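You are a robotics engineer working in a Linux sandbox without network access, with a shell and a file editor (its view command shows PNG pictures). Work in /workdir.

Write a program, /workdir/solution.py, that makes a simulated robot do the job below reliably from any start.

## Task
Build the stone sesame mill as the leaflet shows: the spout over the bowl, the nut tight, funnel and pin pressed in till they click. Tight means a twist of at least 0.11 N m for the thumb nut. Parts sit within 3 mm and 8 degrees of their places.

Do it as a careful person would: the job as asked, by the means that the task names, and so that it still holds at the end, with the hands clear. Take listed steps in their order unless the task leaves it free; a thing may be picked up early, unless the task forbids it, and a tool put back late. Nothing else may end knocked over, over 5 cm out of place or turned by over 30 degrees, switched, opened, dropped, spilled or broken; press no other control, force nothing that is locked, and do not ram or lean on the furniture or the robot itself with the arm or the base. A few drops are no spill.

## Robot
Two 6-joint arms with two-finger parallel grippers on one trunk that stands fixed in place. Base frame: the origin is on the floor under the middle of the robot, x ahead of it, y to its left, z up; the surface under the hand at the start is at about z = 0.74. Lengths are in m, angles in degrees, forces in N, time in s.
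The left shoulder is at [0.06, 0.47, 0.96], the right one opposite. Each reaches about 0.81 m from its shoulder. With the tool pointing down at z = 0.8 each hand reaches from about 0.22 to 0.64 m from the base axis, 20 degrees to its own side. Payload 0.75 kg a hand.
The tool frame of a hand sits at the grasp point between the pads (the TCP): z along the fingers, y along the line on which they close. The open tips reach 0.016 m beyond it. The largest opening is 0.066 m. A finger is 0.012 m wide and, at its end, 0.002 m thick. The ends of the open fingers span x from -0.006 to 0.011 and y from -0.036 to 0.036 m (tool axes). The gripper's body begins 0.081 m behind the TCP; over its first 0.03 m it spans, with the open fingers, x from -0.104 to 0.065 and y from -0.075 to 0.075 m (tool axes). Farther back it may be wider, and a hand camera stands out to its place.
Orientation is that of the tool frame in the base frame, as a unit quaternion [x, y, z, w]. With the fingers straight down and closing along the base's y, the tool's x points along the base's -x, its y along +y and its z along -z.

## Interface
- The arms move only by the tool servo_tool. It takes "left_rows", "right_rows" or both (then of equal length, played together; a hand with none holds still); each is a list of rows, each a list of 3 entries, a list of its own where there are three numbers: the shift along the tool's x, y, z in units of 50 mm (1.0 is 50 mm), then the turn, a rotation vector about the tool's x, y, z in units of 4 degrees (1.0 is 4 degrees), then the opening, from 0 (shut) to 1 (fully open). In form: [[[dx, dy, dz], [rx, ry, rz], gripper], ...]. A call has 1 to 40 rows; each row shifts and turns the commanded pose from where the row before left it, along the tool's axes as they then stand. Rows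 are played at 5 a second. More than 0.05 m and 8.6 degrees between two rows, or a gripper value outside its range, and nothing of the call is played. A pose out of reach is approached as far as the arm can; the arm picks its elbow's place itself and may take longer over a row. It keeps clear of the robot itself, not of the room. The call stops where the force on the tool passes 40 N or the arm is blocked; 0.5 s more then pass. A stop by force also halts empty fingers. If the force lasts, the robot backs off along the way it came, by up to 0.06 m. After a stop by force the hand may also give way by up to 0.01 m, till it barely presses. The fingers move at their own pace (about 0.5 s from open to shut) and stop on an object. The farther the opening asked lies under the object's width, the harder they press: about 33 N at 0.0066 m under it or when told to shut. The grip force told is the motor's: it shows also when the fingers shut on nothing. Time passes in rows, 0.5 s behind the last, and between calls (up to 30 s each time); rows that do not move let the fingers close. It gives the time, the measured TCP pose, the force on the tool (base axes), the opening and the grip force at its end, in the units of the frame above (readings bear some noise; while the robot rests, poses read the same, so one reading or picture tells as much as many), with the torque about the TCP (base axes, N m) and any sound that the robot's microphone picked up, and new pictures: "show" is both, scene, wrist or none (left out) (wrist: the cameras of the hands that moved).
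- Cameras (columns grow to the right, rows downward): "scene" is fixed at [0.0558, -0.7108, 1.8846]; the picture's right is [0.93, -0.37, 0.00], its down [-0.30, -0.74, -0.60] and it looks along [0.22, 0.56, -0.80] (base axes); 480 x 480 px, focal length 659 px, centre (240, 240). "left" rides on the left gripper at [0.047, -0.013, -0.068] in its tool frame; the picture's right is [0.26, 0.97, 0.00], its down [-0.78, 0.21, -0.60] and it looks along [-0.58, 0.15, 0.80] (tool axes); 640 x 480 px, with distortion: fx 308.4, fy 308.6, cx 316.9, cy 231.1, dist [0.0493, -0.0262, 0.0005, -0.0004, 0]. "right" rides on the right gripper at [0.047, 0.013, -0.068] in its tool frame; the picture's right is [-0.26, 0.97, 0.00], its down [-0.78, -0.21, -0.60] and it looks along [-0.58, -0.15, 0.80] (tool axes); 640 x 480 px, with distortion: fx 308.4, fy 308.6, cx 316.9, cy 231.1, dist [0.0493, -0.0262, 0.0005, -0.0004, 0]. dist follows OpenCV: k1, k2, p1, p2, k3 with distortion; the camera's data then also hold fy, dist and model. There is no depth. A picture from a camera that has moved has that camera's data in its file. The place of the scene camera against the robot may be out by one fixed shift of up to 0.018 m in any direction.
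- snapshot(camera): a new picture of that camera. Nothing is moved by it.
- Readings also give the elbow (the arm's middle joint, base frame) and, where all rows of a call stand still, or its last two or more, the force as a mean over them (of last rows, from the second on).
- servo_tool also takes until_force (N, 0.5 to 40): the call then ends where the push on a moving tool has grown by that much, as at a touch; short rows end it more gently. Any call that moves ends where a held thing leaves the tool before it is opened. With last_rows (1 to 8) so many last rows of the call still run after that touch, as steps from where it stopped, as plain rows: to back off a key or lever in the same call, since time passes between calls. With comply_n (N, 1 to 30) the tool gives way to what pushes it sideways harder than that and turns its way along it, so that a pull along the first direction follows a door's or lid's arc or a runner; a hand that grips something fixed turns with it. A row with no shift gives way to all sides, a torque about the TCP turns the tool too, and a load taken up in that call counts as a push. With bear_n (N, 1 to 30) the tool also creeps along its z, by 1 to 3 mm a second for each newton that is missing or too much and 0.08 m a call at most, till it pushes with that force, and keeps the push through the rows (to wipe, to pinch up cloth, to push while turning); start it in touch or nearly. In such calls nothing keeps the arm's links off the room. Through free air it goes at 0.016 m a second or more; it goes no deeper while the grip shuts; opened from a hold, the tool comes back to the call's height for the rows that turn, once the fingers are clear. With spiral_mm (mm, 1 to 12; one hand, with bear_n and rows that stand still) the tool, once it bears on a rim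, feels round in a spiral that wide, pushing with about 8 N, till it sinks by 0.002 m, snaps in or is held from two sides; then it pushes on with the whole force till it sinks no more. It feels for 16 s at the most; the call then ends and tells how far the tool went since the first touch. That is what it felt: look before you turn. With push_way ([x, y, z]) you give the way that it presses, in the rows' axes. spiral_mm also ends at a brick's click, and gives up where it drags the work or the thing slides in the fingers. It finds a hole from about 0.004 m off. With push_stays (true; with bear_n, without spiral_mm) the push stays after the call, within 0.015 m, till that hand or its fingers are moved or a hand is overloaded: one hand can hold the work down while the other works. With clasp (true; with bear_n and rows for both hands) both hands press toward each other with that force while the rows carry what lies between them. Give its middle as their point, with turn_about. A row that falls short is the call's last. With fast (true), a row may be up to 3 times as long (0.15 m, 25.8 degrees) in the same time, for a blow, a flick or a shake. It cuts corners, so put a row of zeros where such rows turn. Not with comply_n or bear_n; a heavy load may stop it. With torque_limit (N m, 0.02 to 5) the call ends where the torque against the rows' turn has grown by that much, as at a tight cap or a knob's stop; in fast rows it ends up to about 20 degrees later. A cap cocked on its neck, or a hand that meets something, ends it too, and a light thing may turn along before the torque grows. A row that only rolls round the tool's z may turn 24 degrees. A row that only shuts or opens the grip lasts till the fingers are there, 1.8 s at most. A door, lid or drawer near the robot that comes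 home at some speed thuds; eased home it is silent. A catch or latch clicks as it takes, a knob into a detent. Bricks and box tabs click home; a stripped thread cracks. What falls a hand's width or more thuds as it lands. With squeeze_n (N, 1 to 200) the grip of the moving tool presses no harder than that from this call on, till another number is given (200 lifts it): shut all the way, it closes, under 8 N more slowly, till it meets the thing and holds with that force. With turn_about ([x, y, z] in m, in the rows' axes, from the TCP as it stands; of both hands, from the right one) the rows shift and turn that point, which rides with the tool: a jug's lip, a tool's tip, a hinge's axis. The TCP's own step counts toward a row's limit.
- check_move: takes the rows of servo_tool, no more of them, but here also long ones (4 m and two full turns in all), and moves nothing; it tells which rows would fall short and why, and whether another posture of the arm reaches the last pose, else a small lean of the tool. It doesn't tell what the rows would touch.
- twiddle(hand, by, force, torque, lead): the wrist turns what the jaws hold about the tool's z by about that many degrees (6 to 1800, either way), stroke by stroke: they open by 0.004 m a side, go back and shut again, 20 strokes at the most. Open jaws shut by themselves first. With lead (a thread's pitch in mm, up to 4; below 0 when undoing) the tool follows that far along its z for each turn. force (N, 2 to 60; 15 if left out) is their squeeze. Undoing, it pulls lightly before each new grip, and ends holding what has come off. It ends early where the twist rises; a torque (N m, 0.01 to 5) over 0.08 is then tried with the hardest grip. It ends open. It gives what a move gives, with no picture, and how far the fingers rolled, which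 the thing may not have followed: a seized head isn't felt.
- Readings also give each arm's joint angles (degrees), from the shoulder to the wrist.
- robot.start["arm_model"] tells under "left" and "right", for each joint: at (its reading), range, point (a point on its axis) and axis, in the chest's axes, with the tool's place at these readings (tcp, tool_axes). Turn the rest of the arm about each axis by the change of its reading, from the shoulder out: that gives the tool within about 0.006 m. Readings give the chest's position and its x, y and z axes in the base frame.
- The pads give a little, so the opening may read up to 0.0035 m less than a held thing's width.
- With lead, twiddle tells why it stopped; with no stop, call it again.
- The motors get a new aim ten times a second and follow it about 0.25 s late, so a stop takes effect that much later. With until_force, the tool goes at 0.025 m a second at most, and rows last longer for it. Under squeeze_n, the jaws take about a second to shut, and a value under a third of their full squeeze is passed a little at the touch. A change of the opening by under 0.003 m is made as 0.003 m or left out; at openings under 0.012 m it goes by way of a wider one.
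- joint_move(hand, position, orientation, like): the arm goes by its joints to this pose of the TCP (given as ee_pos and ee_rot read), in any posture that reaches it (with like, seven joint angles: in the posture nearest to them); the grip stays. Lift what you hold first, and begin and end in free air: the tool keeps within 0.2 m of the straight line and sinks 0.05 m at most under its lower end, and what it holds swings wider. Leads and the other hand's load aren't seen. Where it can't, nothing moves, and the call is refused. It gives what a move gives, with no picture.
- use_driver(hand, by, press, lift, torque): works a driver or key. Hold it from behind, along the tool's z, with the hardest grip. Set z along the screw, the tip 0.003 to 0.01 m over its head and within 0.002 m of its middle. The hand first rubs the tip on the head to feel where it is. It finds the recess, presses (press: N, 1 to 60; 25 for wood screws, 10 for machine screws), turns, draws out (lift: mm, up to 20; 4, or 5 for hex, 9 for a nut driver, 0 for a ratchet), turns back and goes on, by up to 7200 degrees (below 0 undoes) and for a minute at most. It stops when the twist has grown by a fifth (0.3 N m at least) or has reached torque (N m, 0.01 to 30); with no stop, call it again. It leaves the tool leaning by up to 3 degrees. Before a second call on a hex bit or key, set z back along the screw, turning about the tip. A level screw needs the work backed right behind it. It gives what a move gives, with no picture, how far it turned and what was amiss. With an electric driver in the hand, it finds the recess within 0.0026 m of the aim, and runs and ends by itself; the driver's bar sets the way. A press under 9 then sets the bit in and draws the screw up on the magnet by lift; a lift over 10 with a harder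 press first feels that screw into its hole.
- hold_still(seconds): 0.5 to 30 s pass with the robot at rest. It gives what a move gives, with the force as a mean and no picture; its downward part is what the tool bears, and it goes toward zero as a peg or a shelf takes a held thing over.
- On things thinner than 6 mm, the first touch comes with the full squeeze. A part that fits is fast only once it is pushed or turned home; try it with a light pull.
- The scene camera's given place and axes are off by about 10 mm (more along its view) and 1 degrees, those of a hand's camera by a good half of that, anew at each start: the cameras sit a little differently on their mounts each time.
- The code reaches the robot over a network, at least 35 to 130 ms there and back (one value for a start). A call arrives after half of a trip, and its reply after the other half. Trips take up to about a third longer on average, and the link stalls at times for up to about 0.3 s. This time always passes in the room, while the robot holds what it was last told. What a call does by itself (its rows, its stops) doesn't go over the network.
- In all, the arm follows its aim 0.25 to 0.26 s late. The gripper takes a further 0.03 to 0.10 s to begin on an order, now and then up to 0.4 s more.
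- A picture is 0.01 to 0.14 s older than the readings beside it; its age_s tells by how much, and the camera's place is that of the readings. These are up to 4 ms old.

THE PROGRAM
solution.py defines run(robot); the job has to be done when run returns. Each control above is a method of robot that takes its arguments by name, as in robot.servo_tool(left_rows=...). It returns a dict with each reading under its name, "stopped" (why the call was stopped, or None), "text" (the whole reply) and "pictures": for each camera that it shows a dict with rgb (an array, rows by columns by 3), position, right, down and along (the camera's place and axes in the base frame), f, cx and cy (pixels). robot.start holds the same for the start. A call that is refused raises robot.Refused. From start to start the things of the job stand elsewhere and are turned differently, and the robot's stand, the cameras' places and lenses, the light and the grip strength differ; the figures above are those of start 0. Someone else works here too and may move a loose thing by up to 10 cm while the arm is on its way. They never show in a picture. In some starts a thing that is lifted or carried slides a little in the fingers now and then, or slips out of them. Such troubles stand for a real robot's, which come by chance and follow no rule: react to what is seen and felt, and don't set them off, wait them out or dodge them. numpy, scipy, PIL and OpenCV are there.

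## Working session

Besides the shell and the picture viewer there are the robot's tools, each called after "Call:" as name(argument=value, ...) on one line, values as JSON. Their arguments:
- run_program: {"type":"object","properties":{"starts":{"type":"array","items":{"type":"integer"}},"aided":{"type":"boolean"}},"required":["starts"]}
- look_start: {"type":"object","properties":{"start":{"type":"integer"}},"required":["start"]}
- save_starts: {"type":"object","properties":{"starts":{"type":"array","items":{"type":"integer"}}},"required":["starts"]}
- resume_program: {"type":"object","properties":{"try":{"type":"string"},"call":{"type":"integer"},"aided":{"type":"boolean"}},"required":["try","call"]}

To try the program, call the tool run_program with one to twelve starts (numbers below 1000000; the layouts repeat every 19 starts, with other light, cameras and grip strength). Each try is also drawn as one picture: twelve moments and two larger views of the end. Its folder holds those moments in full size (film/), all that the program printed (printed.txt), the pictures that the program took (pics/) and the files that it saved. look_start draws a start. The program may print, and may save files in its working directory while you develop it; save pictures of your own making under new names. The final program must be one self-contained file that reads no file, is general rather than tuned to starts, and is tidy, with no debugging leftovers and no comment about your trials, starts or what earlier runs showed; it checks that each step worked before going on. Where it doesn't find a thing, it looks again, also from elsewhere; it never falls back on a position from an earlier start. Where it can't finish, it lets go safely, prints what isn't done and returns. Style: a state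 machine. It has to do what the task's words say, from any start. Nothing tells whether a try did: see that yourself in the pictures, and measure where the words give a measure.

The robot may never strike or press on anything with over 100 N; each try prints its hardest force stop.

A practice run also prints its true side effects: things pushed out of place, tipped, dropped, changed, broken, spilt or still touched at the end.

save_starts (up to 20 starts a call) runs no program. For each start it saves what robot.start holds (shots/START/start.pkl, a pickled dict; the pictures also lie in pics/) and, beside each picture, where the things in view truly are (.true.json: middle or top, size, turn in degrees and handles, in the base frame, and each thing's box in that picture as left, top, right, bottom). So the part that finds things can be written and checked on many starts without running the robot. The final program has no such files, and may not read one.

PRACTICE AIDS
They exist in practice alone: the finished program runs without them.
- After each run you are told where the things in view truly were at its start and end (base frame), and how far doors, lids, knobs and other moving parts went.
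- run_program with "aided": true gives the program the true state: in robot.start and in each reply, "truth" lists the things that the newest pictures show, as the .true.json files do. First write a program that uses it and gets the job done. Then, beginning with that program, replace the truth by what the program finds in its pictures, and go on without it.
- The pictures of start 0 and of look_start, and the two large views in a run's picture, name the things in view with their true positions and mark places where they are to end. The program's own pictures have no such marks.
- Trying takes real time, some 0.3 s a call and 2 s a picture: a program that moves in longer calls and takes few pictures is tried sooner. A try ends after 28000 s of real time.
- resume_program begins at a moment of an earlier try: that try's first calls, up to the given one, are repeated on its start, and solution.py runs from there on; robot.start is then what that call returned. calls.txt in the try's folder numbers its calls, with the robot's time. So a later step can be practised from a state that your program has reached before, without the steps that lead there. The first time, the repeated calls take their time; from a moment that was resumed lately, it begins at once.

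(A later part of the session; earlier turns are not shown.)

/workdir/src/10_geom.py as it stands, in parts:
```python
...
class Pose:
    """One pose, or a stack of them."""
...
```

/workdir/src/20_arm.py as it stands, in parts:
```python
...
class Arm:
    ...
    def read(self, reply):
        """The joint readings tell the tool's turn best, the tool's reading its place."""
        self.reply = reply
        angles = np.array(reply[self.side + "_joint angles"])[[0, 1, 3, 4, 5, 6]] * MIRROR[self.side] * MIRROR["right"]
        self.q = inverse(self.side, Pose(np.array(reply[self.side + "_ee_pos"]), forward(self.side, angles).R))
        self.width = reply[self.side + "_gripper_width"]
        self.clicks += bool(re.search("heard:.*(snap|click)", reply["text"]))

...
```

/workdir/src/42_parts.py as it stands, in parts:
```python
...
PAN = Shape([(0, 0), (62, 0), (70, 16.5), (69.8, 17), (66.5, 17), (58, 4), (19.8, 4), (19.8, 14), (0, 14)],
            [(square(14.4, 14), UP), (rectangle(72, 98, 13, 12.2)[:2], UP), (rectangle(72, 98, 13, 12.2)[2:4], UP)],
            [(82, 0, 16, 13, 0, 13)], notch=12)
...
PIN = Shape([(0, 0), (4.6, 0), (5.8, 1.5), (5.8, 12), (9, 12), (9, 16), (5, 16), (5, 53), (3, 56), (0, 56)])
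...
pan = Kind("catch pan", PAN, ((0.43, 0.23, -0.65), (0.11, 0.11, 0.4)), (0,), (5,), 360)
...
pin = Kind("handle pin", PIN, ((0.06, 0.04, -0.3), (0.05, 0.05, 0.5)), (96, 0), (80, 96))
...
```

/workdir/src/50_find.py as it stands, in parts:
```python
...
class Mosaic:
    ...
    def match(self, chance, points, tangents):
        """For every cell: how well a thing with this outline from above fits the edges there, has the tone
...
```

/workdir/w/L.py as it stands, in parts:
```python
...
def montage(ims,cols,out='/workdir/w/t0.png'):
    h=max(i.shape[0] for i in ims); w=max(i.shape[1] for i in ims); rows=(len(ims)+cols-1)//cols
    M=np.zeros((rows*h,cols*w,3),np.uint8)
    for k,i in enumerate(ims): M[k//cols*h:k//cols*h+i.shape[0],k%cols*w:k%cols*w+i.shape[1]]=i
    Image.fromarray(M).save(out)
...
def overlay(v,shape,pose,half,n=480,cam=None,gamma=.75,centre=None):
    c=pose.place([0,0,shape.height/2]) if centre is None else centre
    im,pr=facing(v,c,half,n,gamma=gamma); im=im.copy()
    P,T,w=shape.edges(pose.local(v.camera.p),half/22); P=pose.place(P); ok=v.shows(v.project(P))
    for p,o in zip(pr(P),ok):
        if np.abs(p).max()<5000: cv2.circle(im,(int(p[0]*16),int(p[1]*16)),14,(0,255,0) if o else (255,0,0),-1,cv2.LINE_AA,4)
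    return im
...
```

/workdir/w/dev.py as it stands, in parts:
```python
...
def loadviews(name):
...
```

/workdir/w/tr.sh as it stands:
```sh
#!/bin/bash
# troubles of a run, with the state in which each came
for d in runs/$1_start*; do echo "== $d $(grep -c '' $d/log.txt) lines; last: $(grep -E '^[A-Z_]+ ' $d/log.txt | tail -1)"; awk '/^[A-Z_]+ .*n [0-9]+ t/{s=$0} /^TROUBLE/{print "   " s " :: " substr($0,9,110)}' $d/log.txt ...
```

```bash
cd /workdir; bash w/tr.sh 034 12 | cut -c1-200
```

```text
== runs/034_start69 422 lines; last: FINISH  n 637 t 1405
== runs/034_start70 411 lines; last: FINISH  n 616 t 1319
== runs/034_start71 491 lines; last: FINISH  n 738 t 1518
== runs/034_start72 113 lines; last: FINISH catch pan n 420 t 843
   CARRY catch pan n 108 t 356 :: the catch pan has slid in the fingers
   CARRY catch pan n 112 t 371 :: the left arm was stopped: stopped in row 13 (left hand): the held thing left the tool; the commanded pose is n
   LOCATE catch pan n 116 t 376 :: the catch pan isn't found
   FIND_MILL catch pan n 169 t 468 :: the base isn't found
   FIND_MILL catch pan n 220 t 550 :: the base isn't found
   FIND_MILL catch pan n 270 t 616 :: the base isn't found
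   FIND_MILL catch pan n 320 t 691 :: the base isn't found
   FIND_MILL catch pan n 370 t 764 :: the base isn't found
Not done: catch pan, furrowed stone, runner stone, brass collar, thumb nut, funnel, handle pin, wooden grip. The last trouble: the base isn't found.
== runs/034_start73 464 lines; last: FINISH  n 691 t 1479
   PLAN handle pin n 600 t 1318 :: no grasp takes the handle pin to its place
== runs/034_start74 457 lines; last: FINISH  n 672 t 1404
== runs/034_start75 468 lines; last: FINISH  n 717 t 1528
== runs/034_start76 462 lines; last: TROUBLE the right arm was stopped: out of reach
   PICK handle pin n 648 t 1373 :: the handle pin has slid in the fingers
   CARRY handle pin n 662 t 1392 :: the right arm was stopped: out of reach
   CARRY handle pin n 665 t 1405 :: the right arm was stopped: out of reach
   CARRY handle pin n 669 t 1424 :: the right arm was stopped: out of reach
   CARRY handle pin n 673 t 1442 :: the right arm was stopped: out of reach
   CARRY handle pin n 677 t 1461 :: the right arm was stopped: out of reach
   CARRY handle pin n 681 t 1478 :: the right arm was stopped: out of reach
   CARRY handle pin n 685 t 1494 :: the right arm was stopped: out of reach
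   CARRY handle pin n 689 t 1511 :: the right arm was stopped: out of reach
   CARRY handle pin n 693 t 1529 :: the right arm was stopped: out of reach
   CARRY handle pin n 697 t 1547 :: the right arm was stopped: out of reach
   CARRY handle pin n 701 t 1562 :: the right arm was stopped: out of reach
Not done: handle pin, wooden grip. The last trouble: the right arm was stopped: out of reach.
== runs/034_start77 458 lines; last: FINISH  n 706 t 1502
== runs/034_start78 583 lines; last: FINISH  n 855 t 1606
== runs/034_start79 432 lines; last: FINISH  n 655 t 1376
== runs/034_start81 512 lines; last: FINISH  n 871 t 1809
   PRESS handle pin n 616 t 1367 :: the fingers missed the handle pin
```

```bash
cd /workdir; awk '/^LOCATE catch/{f=1} f' runs/034_start72/log.txt | cut -c1-210 | head -90
```

```text
LOCATE catch pan n 87 t 320
   inspect catch pan left sup 0.40 moved [-0.1 -0.2  1.5] tilt 1 yaw 101.4  hover -1.1 [0.3592 0.1987 0.7566] [0.359, 0.211, 0.756] 102.0
PLAN catch pan n 94 t 332
   move 5.4 left True lean 40 [-1.2 -6.6 25.7]
AIM catch pan n 94 t 333
   refit base sup 0.41 n 194 moved [-0.6 -0.2  0.2] [-0.1  0.1  0. ]
PICK catch pan n 98 t 340
   refit base sup 0.29 n 131 moved [-0.1  0.   0.2] [ 0.1 -0.1  0.2]
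   refit catch pan sup 0.47 n 114 moved [-1.7  0.3 -0.6] [ 0.5 -0.1 -0.2]
   refit catch pan sup 0.42 n 575 moved [-0.1  0.3  0.2] [ 0.5 -0.1  0.1]
      down 14 lag [-0.7  0.3  0.4] dq [ 0.02  0.06 -0.03 -0.08  0.3   0.28] F [-9.4, 5.2, 4.1] M [0.16, 0.22, -0.12] w 51.0 n 103
      down 0 lag [0.6 0.2 0.8] dq [ 0.01 -0.07 -0.09  0.12  0.08  0.  ] F [-9.1, 6.0, 5.3] M [0.15, 0.19, -0.13] w 51.0 n 104
   refit catch pan sup 0.39 n 668 moved [-0.1  0.3  0.3] [ 0.4 -0.1  0.2]
      shut lag [ 0.7 -0.   0.7] dq [-0.   -0.1  -0.06  0.11 -0.02  0.03] F [-9.5, 4.6, 5.8] M [0.05, -0.2, -0.02] w 39.1 n 106
   in hand sup 0.69/0.70 [11.1  0.  24.9] moved [-0.4 -0.3  0. ] [-0.3  0.2 -0.1] wide [-0.9 -0.2  1.1] [-1.4 -0.1 -2. ] w 39.1
CARRY catch pan n 108 t 356
      over lag [1.7 0.1 2.3] dq [ 0.26 -0.19 -0.05 -0.42 -0.37  0.4 ] F [-2.3, 3.8, 0.8] M [0.18, 0.13, 0.12] w 39.0 n 110
   in hand sup 0.25/0.29 [11.1  0.  24.9] moved [0.1 0.7 1.2] [-0.9  2.5 -0.1] wide [-0.6  1.   1.6] [-0.7  2.8 -0.2] w 39.0
   swivelled sup 0.29 [-0.6  1.   1.6] [-0.7  2.8 -0.2]
TROUBLE the catch pan has slid in the fingers
RECOVER catch pan n 111 t 369
CARRY catch pan n 112 t 371
   call 113 servo_tool ['heard: thud', 'stopped in row 13 (left hand): the held thing left the tool; the commanded pose is now the measured one']
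TROUBLE the left arm was stopped: stopped in row 13 (left hand): the held thing left the tool; the commanded pose is now the measured one
RECOVER catch pan n 113 t 374
CHOOSE catch pan n 116 t 376
LOCATE catch pan n 116 t 376
   inspect catch pan left sup 0.17 moved [ -0.6 -36.1 152.4] tilt 21 yaw 104.6  hover 145.3 [ 0.4921 -0.0078  0.9178] [0.497, 0.026, 0.838] -83.0
   seek catch pan [([0.613, -0.036, 0.757], 0.087, 0.08, 0.023), ([0.572, -0.029, 0.751], 0.118, 0.06, 0.021)]
   seek catch pan [([0.485, 0.07, 0.752], 0.072, 0.08, 0.021), ([0.24, 0.539, 0.753], 0.031, 0.09, 0.015)]
TROUBLE the catch pan isn't found
RECOVER catch pan n 168 t 466
CHOOSE catch pan n 169 t 468
FIND_MILL catch pan n 169 t 468
   refit base sup 0.18 n 591 moved [-0.3 -0.6  0.4] [-0.  -0.  -0.2]
TROUBLE the base isn't found
RECOVER catch pan n 220 t 550
CHOOSE catch pan n 220 t 550
FIND_MILL catch pan n 220 t 550
   refit base sup 0.16 n 636 moved [-0.1  2.5  0.3] [0.  0.  0.1]
TROUBLE the base isn't found
RECOVER catch pan n 270 t 616
CHOOSE catch pan n 270 t 616
FIND_MILL catch pan n 270 t 616
   refit base sup 0.17 n 642 moved [-0.   0.5  0. ] [0. 0. 0.]
TROUBLE the base isn't found
RECOVER catch pan n 320 t 690
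CHOOSE catch pan n 320 t 690
FIND_MILL catch pan n 320 t 691
   refit base sup 0.15 n 639 moved [ 0.3 -2.3 -0.1] [-0.  0. -0.]
TROUBLE the base isn't found
RECOVER catch pan n 370 t 764
CHOOSE catch pan n 370 t 764
FIND_MILL catch pan n 370 t 764
   refit base sup 0.15 n 635 moved [0.  1.  0.4] [ 0.  -0.  -0.1]
TROUBLE the base isn't found
RECOVER catch pan n 420 t 843
CHOOSE catch pan n 420 t 843
FINISH catch pan n 420 t 843
   TRUTH base [0.496, -0.047, 0.826] -89.0 0 | sesame bowl [109.  -1.  39.] yaw 54 tilt 0 | catch pan [-47.   5.  95.] yaw -3 tilt 66 | furrowed millstone [-444.  -38.   24.] yaw -143 tilt 7 | runner stone [-29
```

```bash
cd /workdir; ls runs/034_start72/pics | sed -n 24,50p | tr '\n' ' '; sed -n 100,118p runs/034_start72/calls.txt | cut -c1-200; python - <<'E'
from PIL import Image
import glob
fs=[f for f in sorted(glob.glob('runs/034_start72/pics/*.png')) if 96<=int(f.split('/')[-1][:3])<=122]
print(fs)
W=Image.new('RGB',(1920,360*((len(fs)+3)//4)))
for k,f in enumerate(fs): W.paste(Image.open(f).resize((480,360)),(k%4*480,k//4*360))
W.save('w/t0.png')
E
```

```text
026_left.png 030_right.json 030_right.png 033_right.json 033_right.png 035_right.json 035_right.png 038_right.json 038_right.png 040_right.json 040_right.png 043_right.json 043_right.png 046_right.json 046_right.png 048_right.json 048_right.png 051_right.json 051_right.png 054_right.json 054_right.png 056_right.json 056_right.png 059_right.json 059_right.png 063_left.json 063_left.png 100 230.9 s snapshot
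101 232.1 s servo_tool
102 232.2 s snapshot
103 234.0 s servo_tool
104 235.6 s servo_tool
105 235.6 s snapshot
106 237.3 s servo_tool
107 239.3 s servo_tool
108 239.3 s snapshot
109 248.1 s servo_tool
110 252.5 s servo_tool
111 252.5 s snapshot
112 254.6 s servo_tool
113 258.3 s servo_tool
114 259.4 s servo_tool
115 260.9 s servo_tool
116 262.5 s servo_tool
117 263.4 s joint_move
118 266.8 s servo_tool
['runs/034_start72/pics/106_right.png', 'runs/034_start72/pics/108_right.png', 'runs/034_start72/pics/109_scene.png', 'runs/034_start72/pics/112_left.png', 'runs/034_start72/pics/115_left.png', 'runs/034_start72/pics/117_left.png', 'runs/034_start72/pics/119_left.png', 'runs/034_start72/pics/121_left.png']
```

View /workdir/w/t0.png

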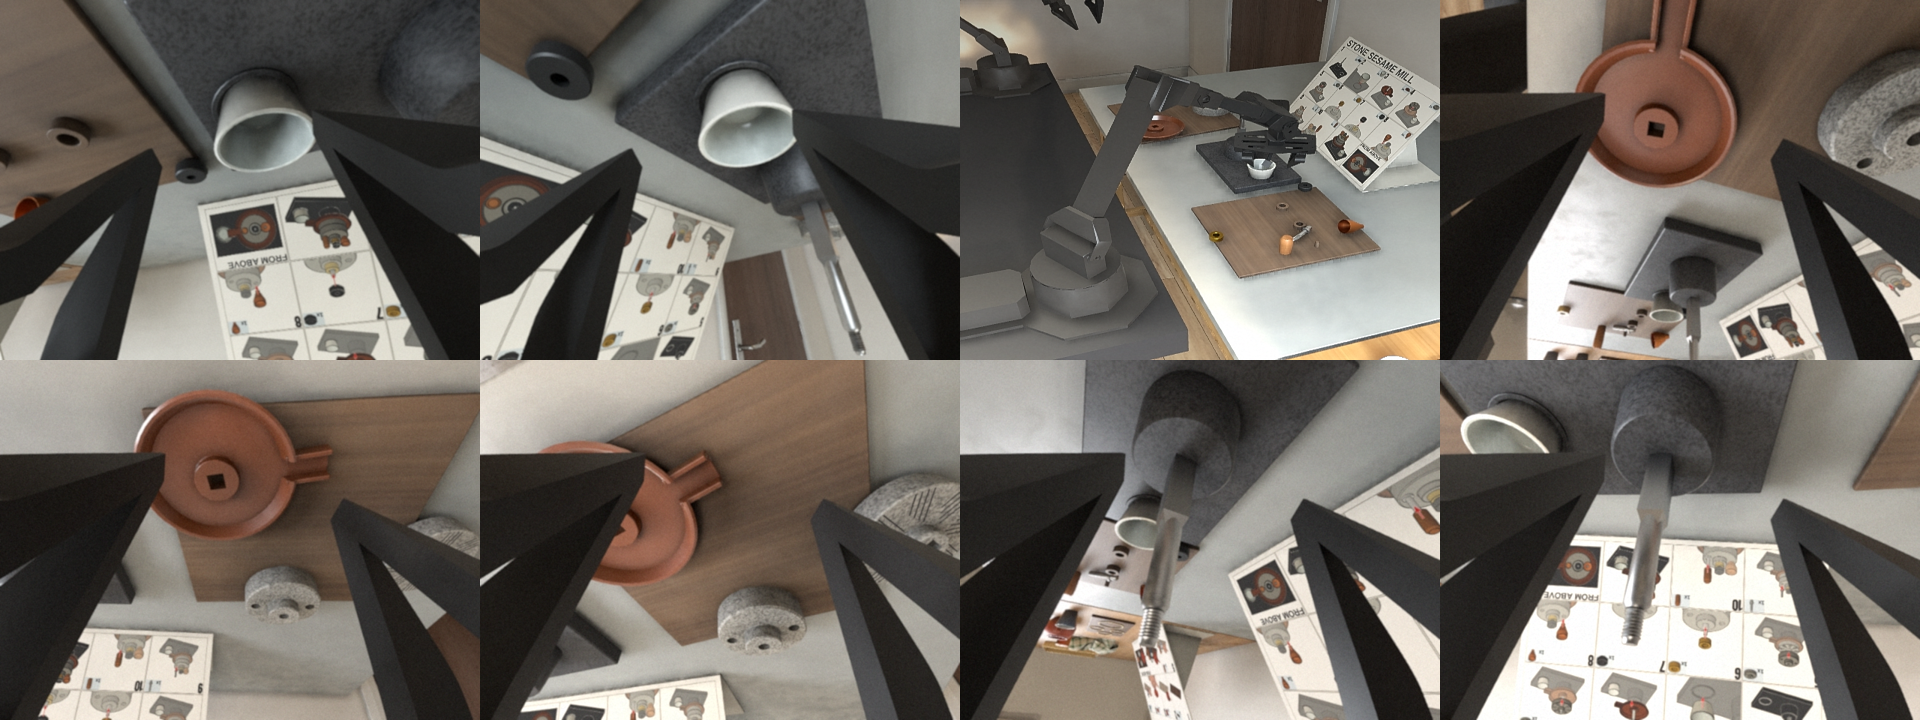

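```bash
cd /workdir; cat > w/pm.py <<'E'
from PIL import Image
import glob,sys
r,lo,hi=sys.argv[1],int(sys.argv[2]),int(sys.argv[3])
fs=[f for f in sorted(glob.glob(f'runs/{r}/pics/*.png')) if lo<=int(f.split('/')[-1].split('_')[0])<=hi]
print([f.split('/')[-1][:-4] for f in fs]); C=3 if len(fs)<=6 else 4; w,h=(640,480) if C==3 else (480,360)
W=Image.new('RGB',(w*C,h*((len(fs)+C-1)//C)))
for k,f in enumerate(fs): W.paste(Image.open(f).resize((w,h)),(k%C*w,k//C*h))
W.save('w/t0.png')
E
python w/pm.py 034_start72 123 150
```

```text
['124_right', '126_left', '129_left', '132_left', '136_left', '145_left', '147_left', '149_left']
```

View /workdir/w/t0.png

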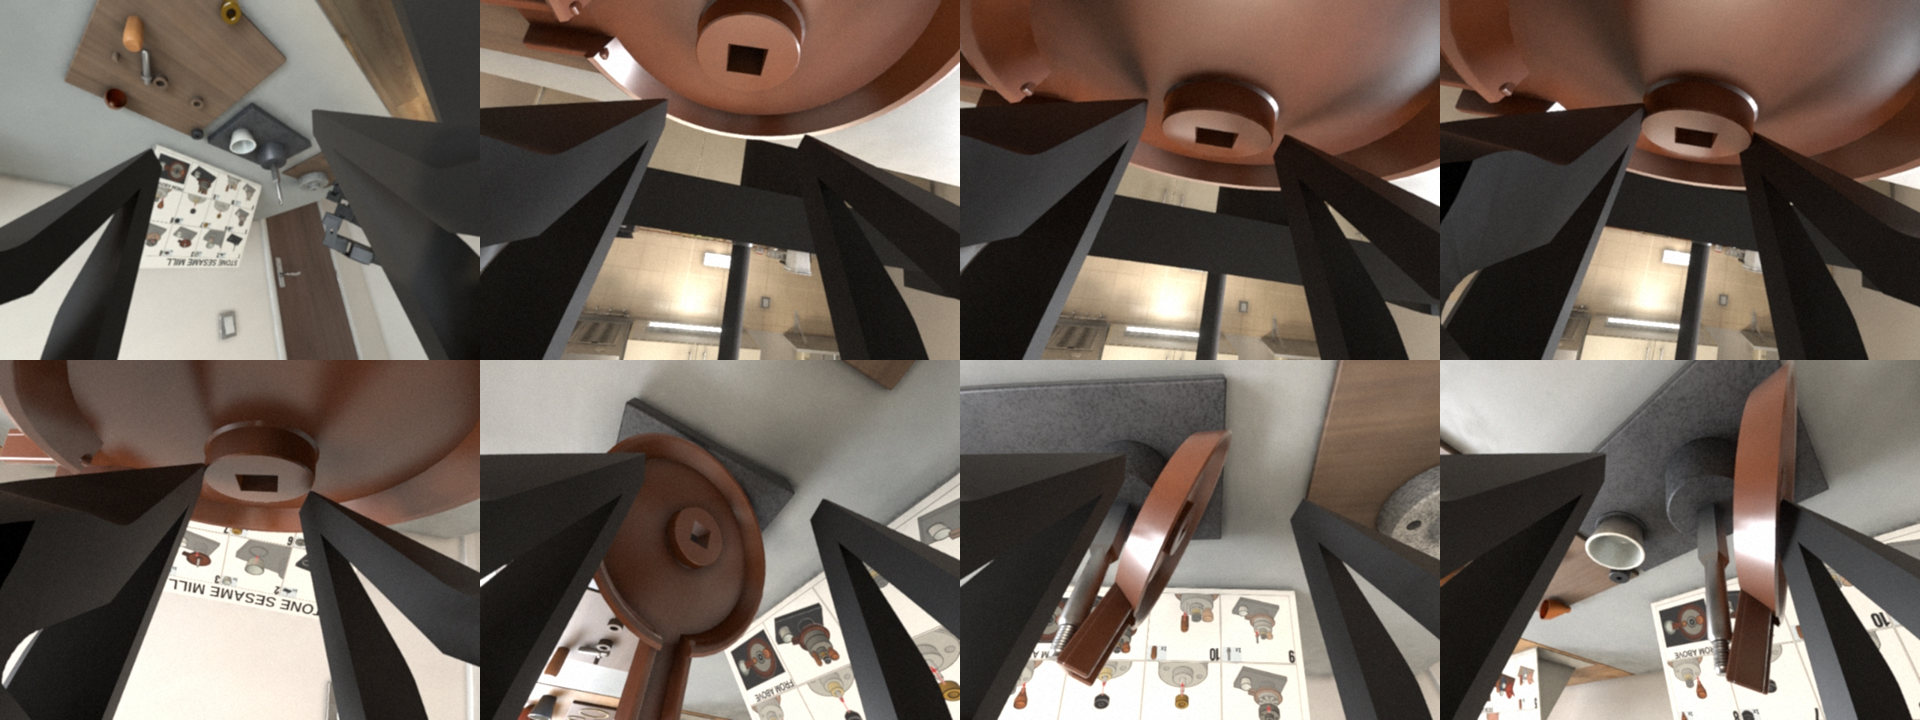

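```bash
cd /workdir; awk '/^LOCATE handle/{f=1} f' runs/034_start76/log.txt | cut -c1-230 | head -60; grep -n "^ALIGN\|turned by\|TRUTH base" runs/034_start76/log.txt | cut -c1-200
```

```text
LOCATE handle pin n 644 t 1359
   inspect handle pin right sup 0.61 moved [-2.1  1.2  0.3] tilt 95 yaw -121.3  hover 0.1 [ 0.4585 -0.1562  0.755 ] [0.459, -0.152, 0.756] 131.0
PLAN handle pin n 648 t 1367
   move 4.1 right False lean 100 [-13.3   0.    6.7]
PICK handle pin n 648 t 1373
   refit base sup 0.57 n 79 moved [ 0.1 -2.4  0.5] [ 0.  -0.   0.1]
   refit handle pin sup 0.64 n 71 moved [ 0.1 -0.   0.2] [-0.   0.  -0.2]
   refit handle pin sup 0.60 n 233 moved [ 0.  -0.   0.1] [-0.  0.  0.]
      down 14 lag [-0.6  0.4  1.5] dq [ 0.06 -0.41  0.47  0.06 -0.46 -0.29] F [3.0, 1.5, 3.3] M [-0.22, 0.17, 0.04] w 21.0 n 653
      down 0 lag [-2.5 -1.1 -1.1] dq [ 0.08 -0.02  0.28 -0.01  0.24  0.22] F [-2.4, -2.2, 4.9] M [-0.12, 0.24, 0.0] w 21.0 n 654
      down 14 lag [2.4 2.1 0.6] dq [ 0.04  0.37 -0.86 -0.04  0.4   0.19] F [2.0, 2.3, 4.5] M [-0.24, 0.17, 0.03] w 21.0 n 656
      down 0 lag [0.5 0.8 0.2] dq [ 0.04  0.06 -0.17 -0.    0.   -0.01] F [2.4, 1.6, 3.8] M [-0.24, 0.17, 0.07] w 21.0 n 657
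   refit handle pin sup 0.54 n 319 moved [-0.  -0.1  0.3] [ 0.  -0.  -0.2]
      shut lag [ 1.2  0.3 -0.4] dq [-0.11  0.12 -0.13  0.2  -0.2  -0.37] F [3.5, 2.8, 6.3] M [-0.2, 0.16, 0.07] w 10.4 n 659
   in hand sup 0.00/0.00 [ 9.9  0.  11.6] moved [0. 0. 0.] [0. 0. 0.] wide [0. 0. 0.] [0. 0. 0.] w 10.4
   swivelled sup 0.73 [-4.7 -0.5  6.6] [  0.2 -79.3  -0.1]
TROUBLE the handle pin has slid in the fingers
RECOVER handle pin n 661 t 1389
CARRY handle pin n 662 t 1392
   call 663 servo_tool ['right hand out of reach, approached as far as the arm can: row 17 (row 17: joint 2 at its end (1 is at the shoulder); short by 0.004 m and 5.0 degrees)']
TROUBLE the right arm was stopped: out of reach
RECOVER handle pin n 664 t 1402
CARRY handle pin n 665 t 1405
   call 667 servo_tool ['right hand out of reach, approached as far as the arm can: row 29 (row 29: joint 2 at its end (1 is at the shoulder); short by 0.004 m and 4.0 degrees)']
TROUBLE the right arm was stopped: out of reach
RECOVER handle pin n 668 t 1421
CARRY handle pin n 669 t 1424
   call 671 servo_tool ['right hand out of reach, approached as far as the arm can: row 27 (row 27: joint 2, 5 at its end (1 is at the shoulder); short by 0.004 m and 3.0 degrees)']
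TROUBLE the right arm was stopped: out of reach
RECOVER handle pin n 672 t 1439
CARRY handle pin n 673 t 1442
   call 675 servo_tool ['right hand out of reach, approached as far as the arm can: row 26 (row 26: joint 2, 5 at its end (1 is at the shoulder); short by 0.004 m and 4.0 degrees)']
TROUBLE the right arm was stopped: out of reach
RECOVER handle pin n 676 t 1457
CARRY handle pin n 677 t 1461
   call 679 servo_tool ['right hand out of reach, approached as far as the arm can: row 28 (row 28: joint 5 at its end (1 is at the shoulder); short by 0.004 m and 2.0 degrees)']
TROUBLE the right arm was stopped: out of reach
RECOVER handle pin n 680 t 1476
CARRY handle pin n 681 t 1478
   call 683 servo_tool ['right hand out of reach, approached as far as the arm can: row 28 (row 28: joint 5 at its end (1 is at the shoulder); short by 0.011 m and 5.0 degrees)']
TROUBLE the right arm was stopped: out of reach
RECOVER handle pin n 684 t 1492
CARRY handle pin n 685 t 1494
   call 687 servo_tool ['right hand out of reach, approached as far as the arm can: row 30 (row 30: joint 5 at its end (1 is at the shoulder); short by 0.013 m and 5.0 degrees)']
TROUBLE the right arm was stopped: out of reach
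RECOVER handle pin n 688 t 1508
CARRY handle pin n 689 t 1511
   call 691 servo_tool ['right hand out of reach, approached as far as the arm can: row 30 (row 30: joint 5 at its end (1 is at the shoulder); short by 0.008 m and 3.0 degrees)']
TROUBLE the right arm was stopped: out of reach
RECOVER handle pin n 692 t 1526
CARRY handle pin n 693 t 1529
   call 695 servo_tool ['right hand out of reach, approached as far as the arm can: row 31 (row 31: joint 5 at its end (1 is at the shoulder); short by 0.005 m and 2.0 degrees)']
TROUBLE the right arm was stopped: out of reach
RECOVER handle pin n 696 t 1544
CARRY handle pin n 697 t 1547
   call 699 servo_tool ['right hand out of reach, approached as far as the arm can: row 31 (row 31: joint 5 at its end (1 is at the shoulder); short by 0.021 m and 5.0 degrees)']
TROUBLE the right arm was stopped: out of reach
RECOVER handle pin n 700 t 1559
CARRY handle pin n 701 t 1562
   call 703 servo_tool ['right hand out of reach, approached as far as the arm can: row 34 (row 34: joint 5 at its end (1 is at the shoulder); short by 0.021 m and 5.0 degrees)']
50:   TRUTH base [0.434, 0.054, 0.826] 173.0 0 | sesame bowl [111.  -1.  39.] yaw -29 tilt 0
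89:   TRUTH base [0.434, 0.054, 0.826] 173.0 0 | catch pan [14. -1. 74.] yaw 0 tilt 0
90:   turned by 0.3
124:   TRUTH base [0.434, 0.054, 0.826] 173.0 0 | furrowed millstone [-0. -0. 98.] yaw -90 tilt 0
158:   TRUTH base [0.434, 0.054, 0.826] 173.0 0 | runner stone [  1.  -0. 125.] yaw -34 tilt 0
159:   turned by -34.2
160:ALIGN runner stone n 208 t 510
169:   TRUTH base [0.434, 0.054, 0.826] 173.0 0 | runner stone [  1.  -0. 125.] yaw -5 tilt 0
170:   turned by -5.2
171:ALIGN runner stone n 224 t 532
178:   TRUTH base [0.434, 0.054, 0.826] 173.0 0 | runner stone [  1.  -0. 125.] yaw 0 tilt 0
179:   turned by -0.7
187:   runner turned by -0.4
217:   TRUTH base [0.434, 0.054, 0.826] 173.0 0 | brass collar [ -0.  -1. 152.] yaw -117 tilt 0
225:   runner turned by -0.1
321:   TRUTH base [0.434, 0.055, 0.826] 173.0 0 | runner stone [  1.  -0. 125.] yaw 0 tilt 0 | thumb nut [  1.   1. 167.] yaw -26 tilt 0
353:   runner turned by -0.8
394:   TRUTH base [0.434, 0.055, 0.826] 173.0 0 | runner stone [  1.  -0. 125.] yaw 0 tilt 0 | copper funnel [-36.   0. 142.] yaw -73 tilt 0
395:   turned by -0.4
```

View /workdir/runs/034_start76/film.png

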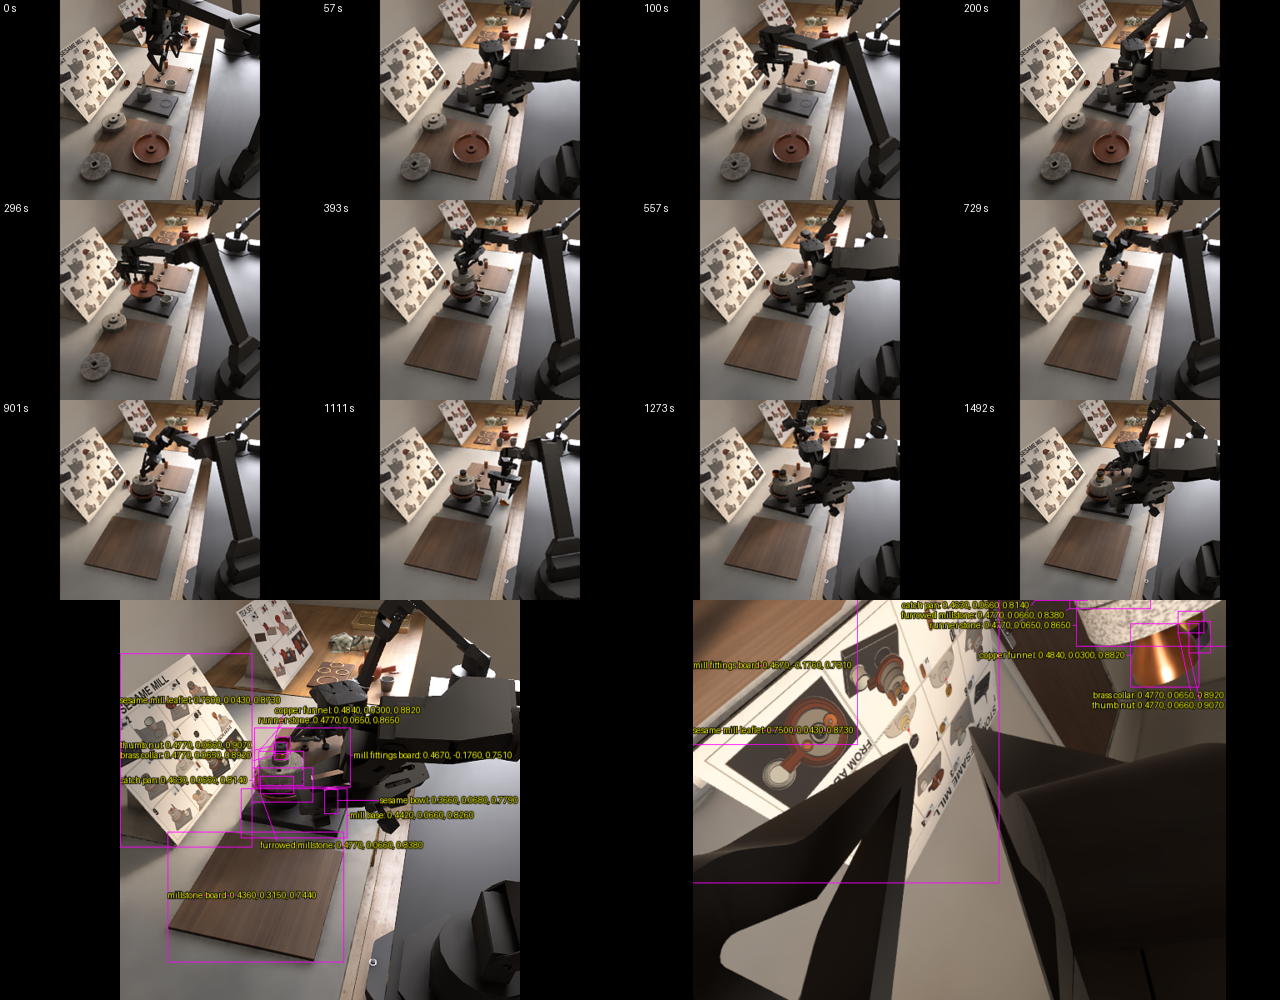

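```bash
cd /workdir; cat > w/t23.py <<'E'
exec(open('/workdir/w/L.py').read())
ims=[]
arms,V,D=loadviews('runs/034_start76/v.pkl')
ks=[k for k in D['keep'] if k[0]==pin.name]
for k in ks[-2:]:
    v=V[k[2][0]]; ims+= [v.rgb, overlay(v,PIN,Pose(*k[1]),.045)]
arms,V,D=loadviews('runs/034_start72/v.pkl')
ks=[k for k in D['keep'] if k[0]==pan.name and len(k[2])==1]
for k in ks[1:3]:
    v=V[k[2][0]]; ims+= [overlay(v,PAN,Pose(*k[1]),.08)]
montage(ims,3)
E
OMP_NUM_THREADS=1 python w/t23.py
```

```text
(no output)
```

View /workdir/w/t0.png

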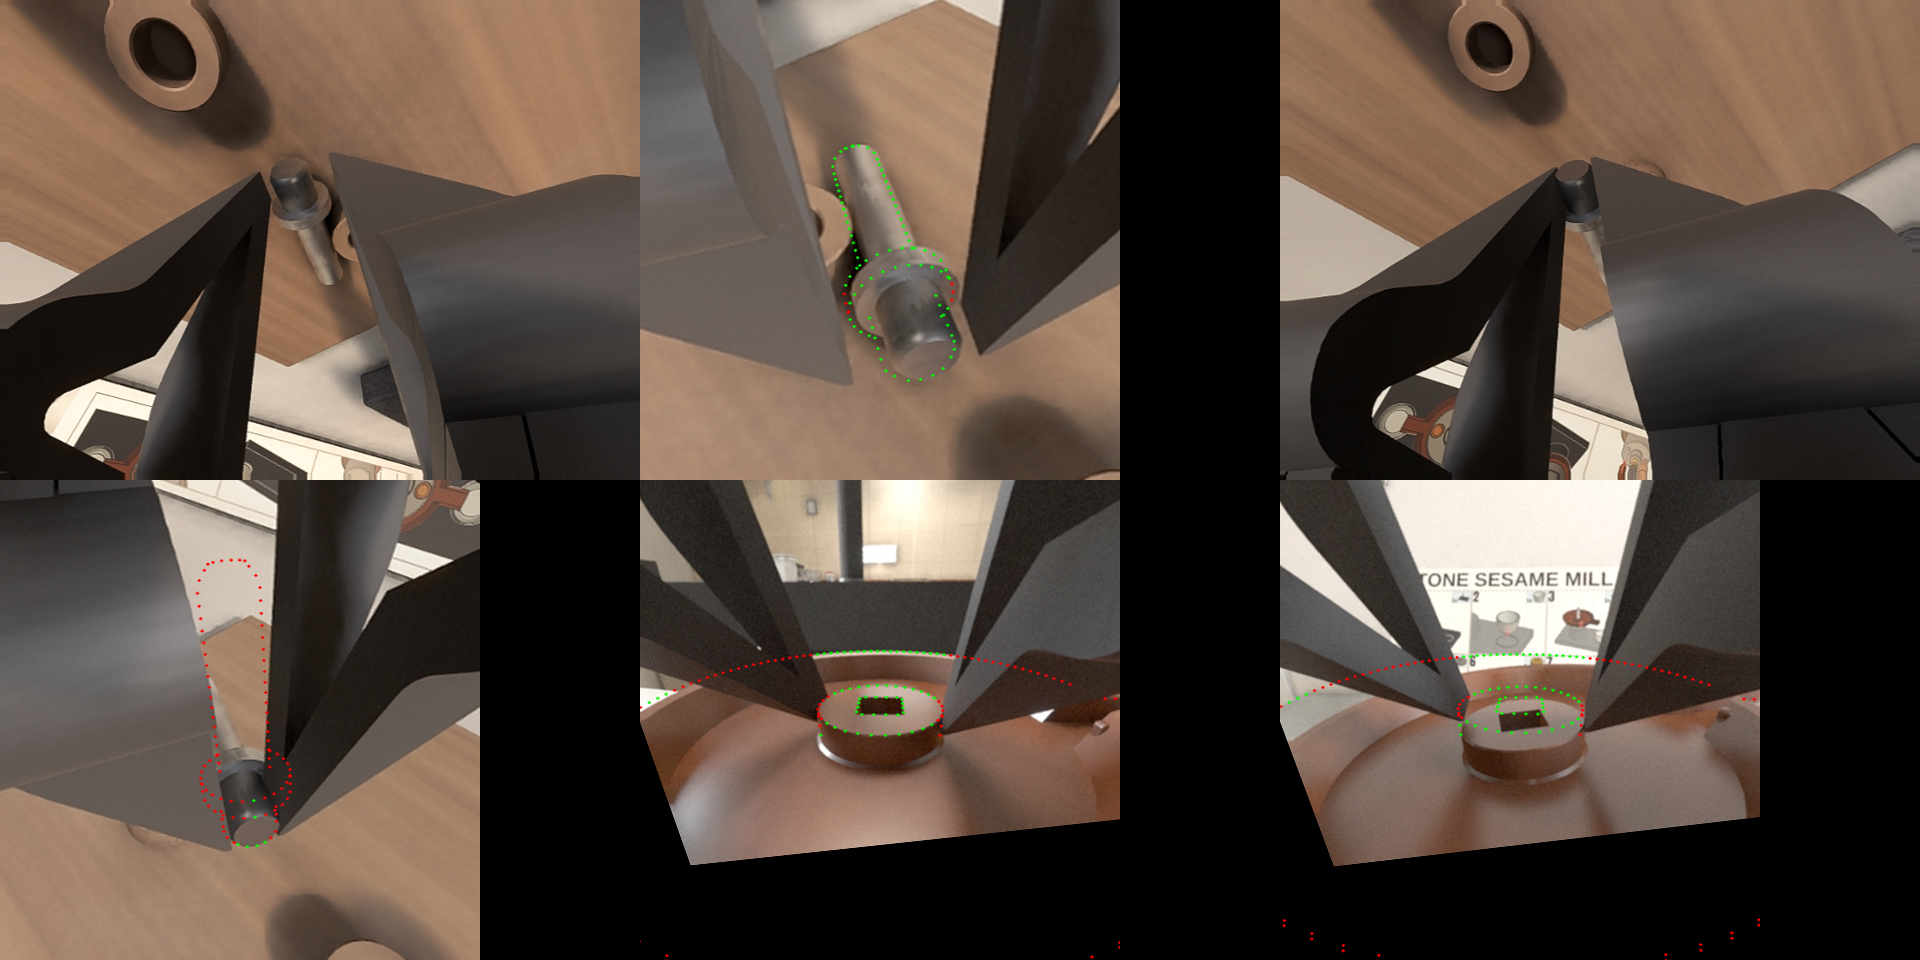

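```bash
cd /workdir; cat > w/s3.py <<'E'
import glob,re,sys,numpy as np
for f in sorted(sum([glob.glob(f'runs/{n}_start*/log.txt') for n in sys.argv[1:]],[])):
    st=''; out=[]
    for l in open(f):
        if re.match(r'[A-Z_]{3,} ',l) and not l.startswith('TROUBLE'): st=l.split(' n ')[0]
        if 'left the tool' in l and 'call' in l: out.append('DROP@'+st)
        if 'has left the fingers' in l and l.startswith('TROUBLE'): out.append('LEFT@'+st)
        m=re.match(r'\s+in hand sup ([\d.]+)/([\d.]+) .* wide \[(.*?)\] \[(.*?)\]',l)
        if m:
            a,b=float(m[1]),float(m[2]); d=np.array(m[3].split(),float); t=np.array(m[4].split(),float)
            if b>a+.08 and b>.3: out.append('slide@%s %s %.0f° (%.2f>%.2f)'%(st,d,t[1],b,a))
            elif b<.3: out.append('low@%s %.2f/%.2f'%(st,a,b))
    if out: print(f[5:16],' | '.join(out[:9]))
E
python w/s3.py 028 029 030 033 034
```

```text
028_start0/ slide@PICK brass collar [-1.8 -0.8  1.9] -0° (0.67>0.59) | slide@PICK thumb nut [-2.  -0.9 -0.2] -1° (0.66>0.55) | DROP@TIGHTEN thumb nut
028_start1/ DROP@CARRY catch pan | slide@CARRY catch pan [-1.7  0.2  4.6] 0° (0.54>0.42) | slide@PICK wooden grip [ 0.8  1.  -6. ] 5° (0.77>0.52) | slide@ENTER wooden grip [ 5.1  0.8 -6. ] 12° (0.69>0.39) | slide@ENTER wooden grip [ 2.4 -0.7  0.2] 8° (0.78>0.62)
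028_start2/ DROP@CARRY furrowed stone
028_start5/ DROP@PICK catch pan | slide@PICK catch pan [-2.   0.2  2.9] -1° (0.67>0.59)
028_start6/ DROP@LOWER handle pin
028_start7/ slide@PICK brass collar [-1.6 -0.5  1. ] -3° (0.56>0.35)
029_start23 slide@PICK catch pan [-1.2  0.6  1.4] -0° (0.67>0.53) | slide@CARRY runner stone [2.2 0.4 1. ] 2° (0.66>0.56) | DROP@TIGHTEN thumb nut
029_start25 slide@PICK thumb nut [-1.5 -0.5  1.3] -0° (0.65>0.54) | DROP@TIGHTEN thumb nut | DROP@TIGHTEN thumb nut | DROP@TIGHTEN thumb nut | DROP@TIGHTEN thumb nut | DROP@TIGHTEN thumb nut | DROP@TIGHTEN thumb nut | DROP@TIGHTEN thumb nut | DROP@TIGHTEN thumb nut
029_start28 slide@PICK catch pan [-1.7  0.3  1.4] -0° (0.52>0.41) | DROP@CARRY catch pan
029_start29 slide@ENTER bowl [-3.7 -0.2 -0.6] -7° (0.42>0.29)
029_start33 slide@PICK catch pan [-2.1  0.6  1.8] -0° (0.68>0.55)
029_start34 slide@PICK brass collar [-0.9 -0.   0.6] -2° (0.72>0.59)
029_start35 DROP@TIGHTEN thumb nut
029_start36 slide@PICK catch pan [-1.4  0.3  1.5] -0° (0.59>0.47)
029_start37 slide@CARRY thumb nut [ 2.3 -0.5 -1. ] 1° (0.63>0.53)
030_start38 slide@PICK handle pin [-0.5 -0.5 -0.6] -2° (0.56>0.39)
030_start40 slide@CARRY catch pan [-0.9  0.4  2.2] 2° (0.65>0.55)
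030_start42 DROP@CARRY furrowed stone | slide@PICK brass collar [-1.   0.5  0.4] -2° (0.58>0.47) | DROP@CARRY handle pin | slide@CARRY wooden grip [ 1.4  0.9 -4. ] 4° (0.68>0.59)
030_start43 DROP@CARRY furrowed stone
030_start44 slide@CARRY bowl [-6.6 -1.2  0.6] -7° (0.38>0.14) | slide@CARRY catch pan [0.6 0.5 2.6] 1° (0.67>0.55)
030_start46 slide@PICK catch pan [-1.4 -0.3  2.5] -0° (0.79>0.65)
030_start48 slide@PICK thumb nut [-0.8 -0.5  0.5] -1° (0.76>0.65)
033_start50 slide@CARRY catch pan [ 2.2 -0.3  2.4] 5° (0.48>0.24) | low@PUSH handle pin 0.25/0.22 | DROP@CARRY handle pin
033_start54 slide@PICK catch pan [-0.3  0.1 -0.5] 0° (0.46>0.35)
033_start57 slide@ENTER funnel [-3.9 -0.3 -2.8] -7° (0.61>0.48) | low@PICK handle pin 0.00/0.00 | low@CARRY handle pin 0.00/0.00
033_start58 low@PUSH handle pin 0.13/0.21
033_start59 slide@CARRY bowl [-2.8  0.2 -0.9] -2° (0.54>0.45) | DROP@CARRY catch pan | slide@PICK thumb nut [-1.8  0.8  1.9] -2° (0.66>0.57) | low@PUSH handle pin 0.27/0.24 | DROP@CARRY handle pin | slide@ENTER wooden grip [ 2.9  0.4 -4.2] 10° (0.59>0.49) | slide@ENTER wooden grip [ 3.3  0.6 -7.9] 15° (0.57>0.47) | slide@ENTER wooden grip [ 4.1  1.3 -4.6] 7° (0.58>0.39) | slide@ENTER wooden grip [ 3.2  0.1 -6.2] 9° (0.58>0.48)
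033_start60 low@PUSH handle pin 0.16/0.23
033_start62 slide@CARRY runner stone [ 2.6 -0.9  4. ] 1° (0.55>0.16)
034_start69 slide@CARRY brass collar [-1.2 -0.2  1.2] -0° (0.72>0.63)
034_start71 slide@PICK catch pan [-1.9 -0.1  1.7] -0° (0.62>0.52)
034_start72 low@CARRY catch pan 0.25/0.29 | DROP@CARRY catch pan
034_start74 slide@PICK funnel [ 1.  -0.2 -3.3] 1° (0.81>0.73)
034_start76 slide@CARRY thumb nut [ 2.4 -0.8  4.8] -0° (0.58>0.13) | low@PICK handle pin 0.00/0.00
034_start77 slide@CARRY brass collar [-1.9 -0.3  1.1] -1° (0.83>0.70)
034_start79 slide@CARRY bowl [ 0.4 -0.1 -0.8] 0° (0.61>0.49) | slide@PICK catch pan [-2.   0.5  1.8] 0° (0.56>0.43)
034_start81 slide@PICK handle pin [-1.9 -1.3  1.5] -1° (0.86>0.76)
```

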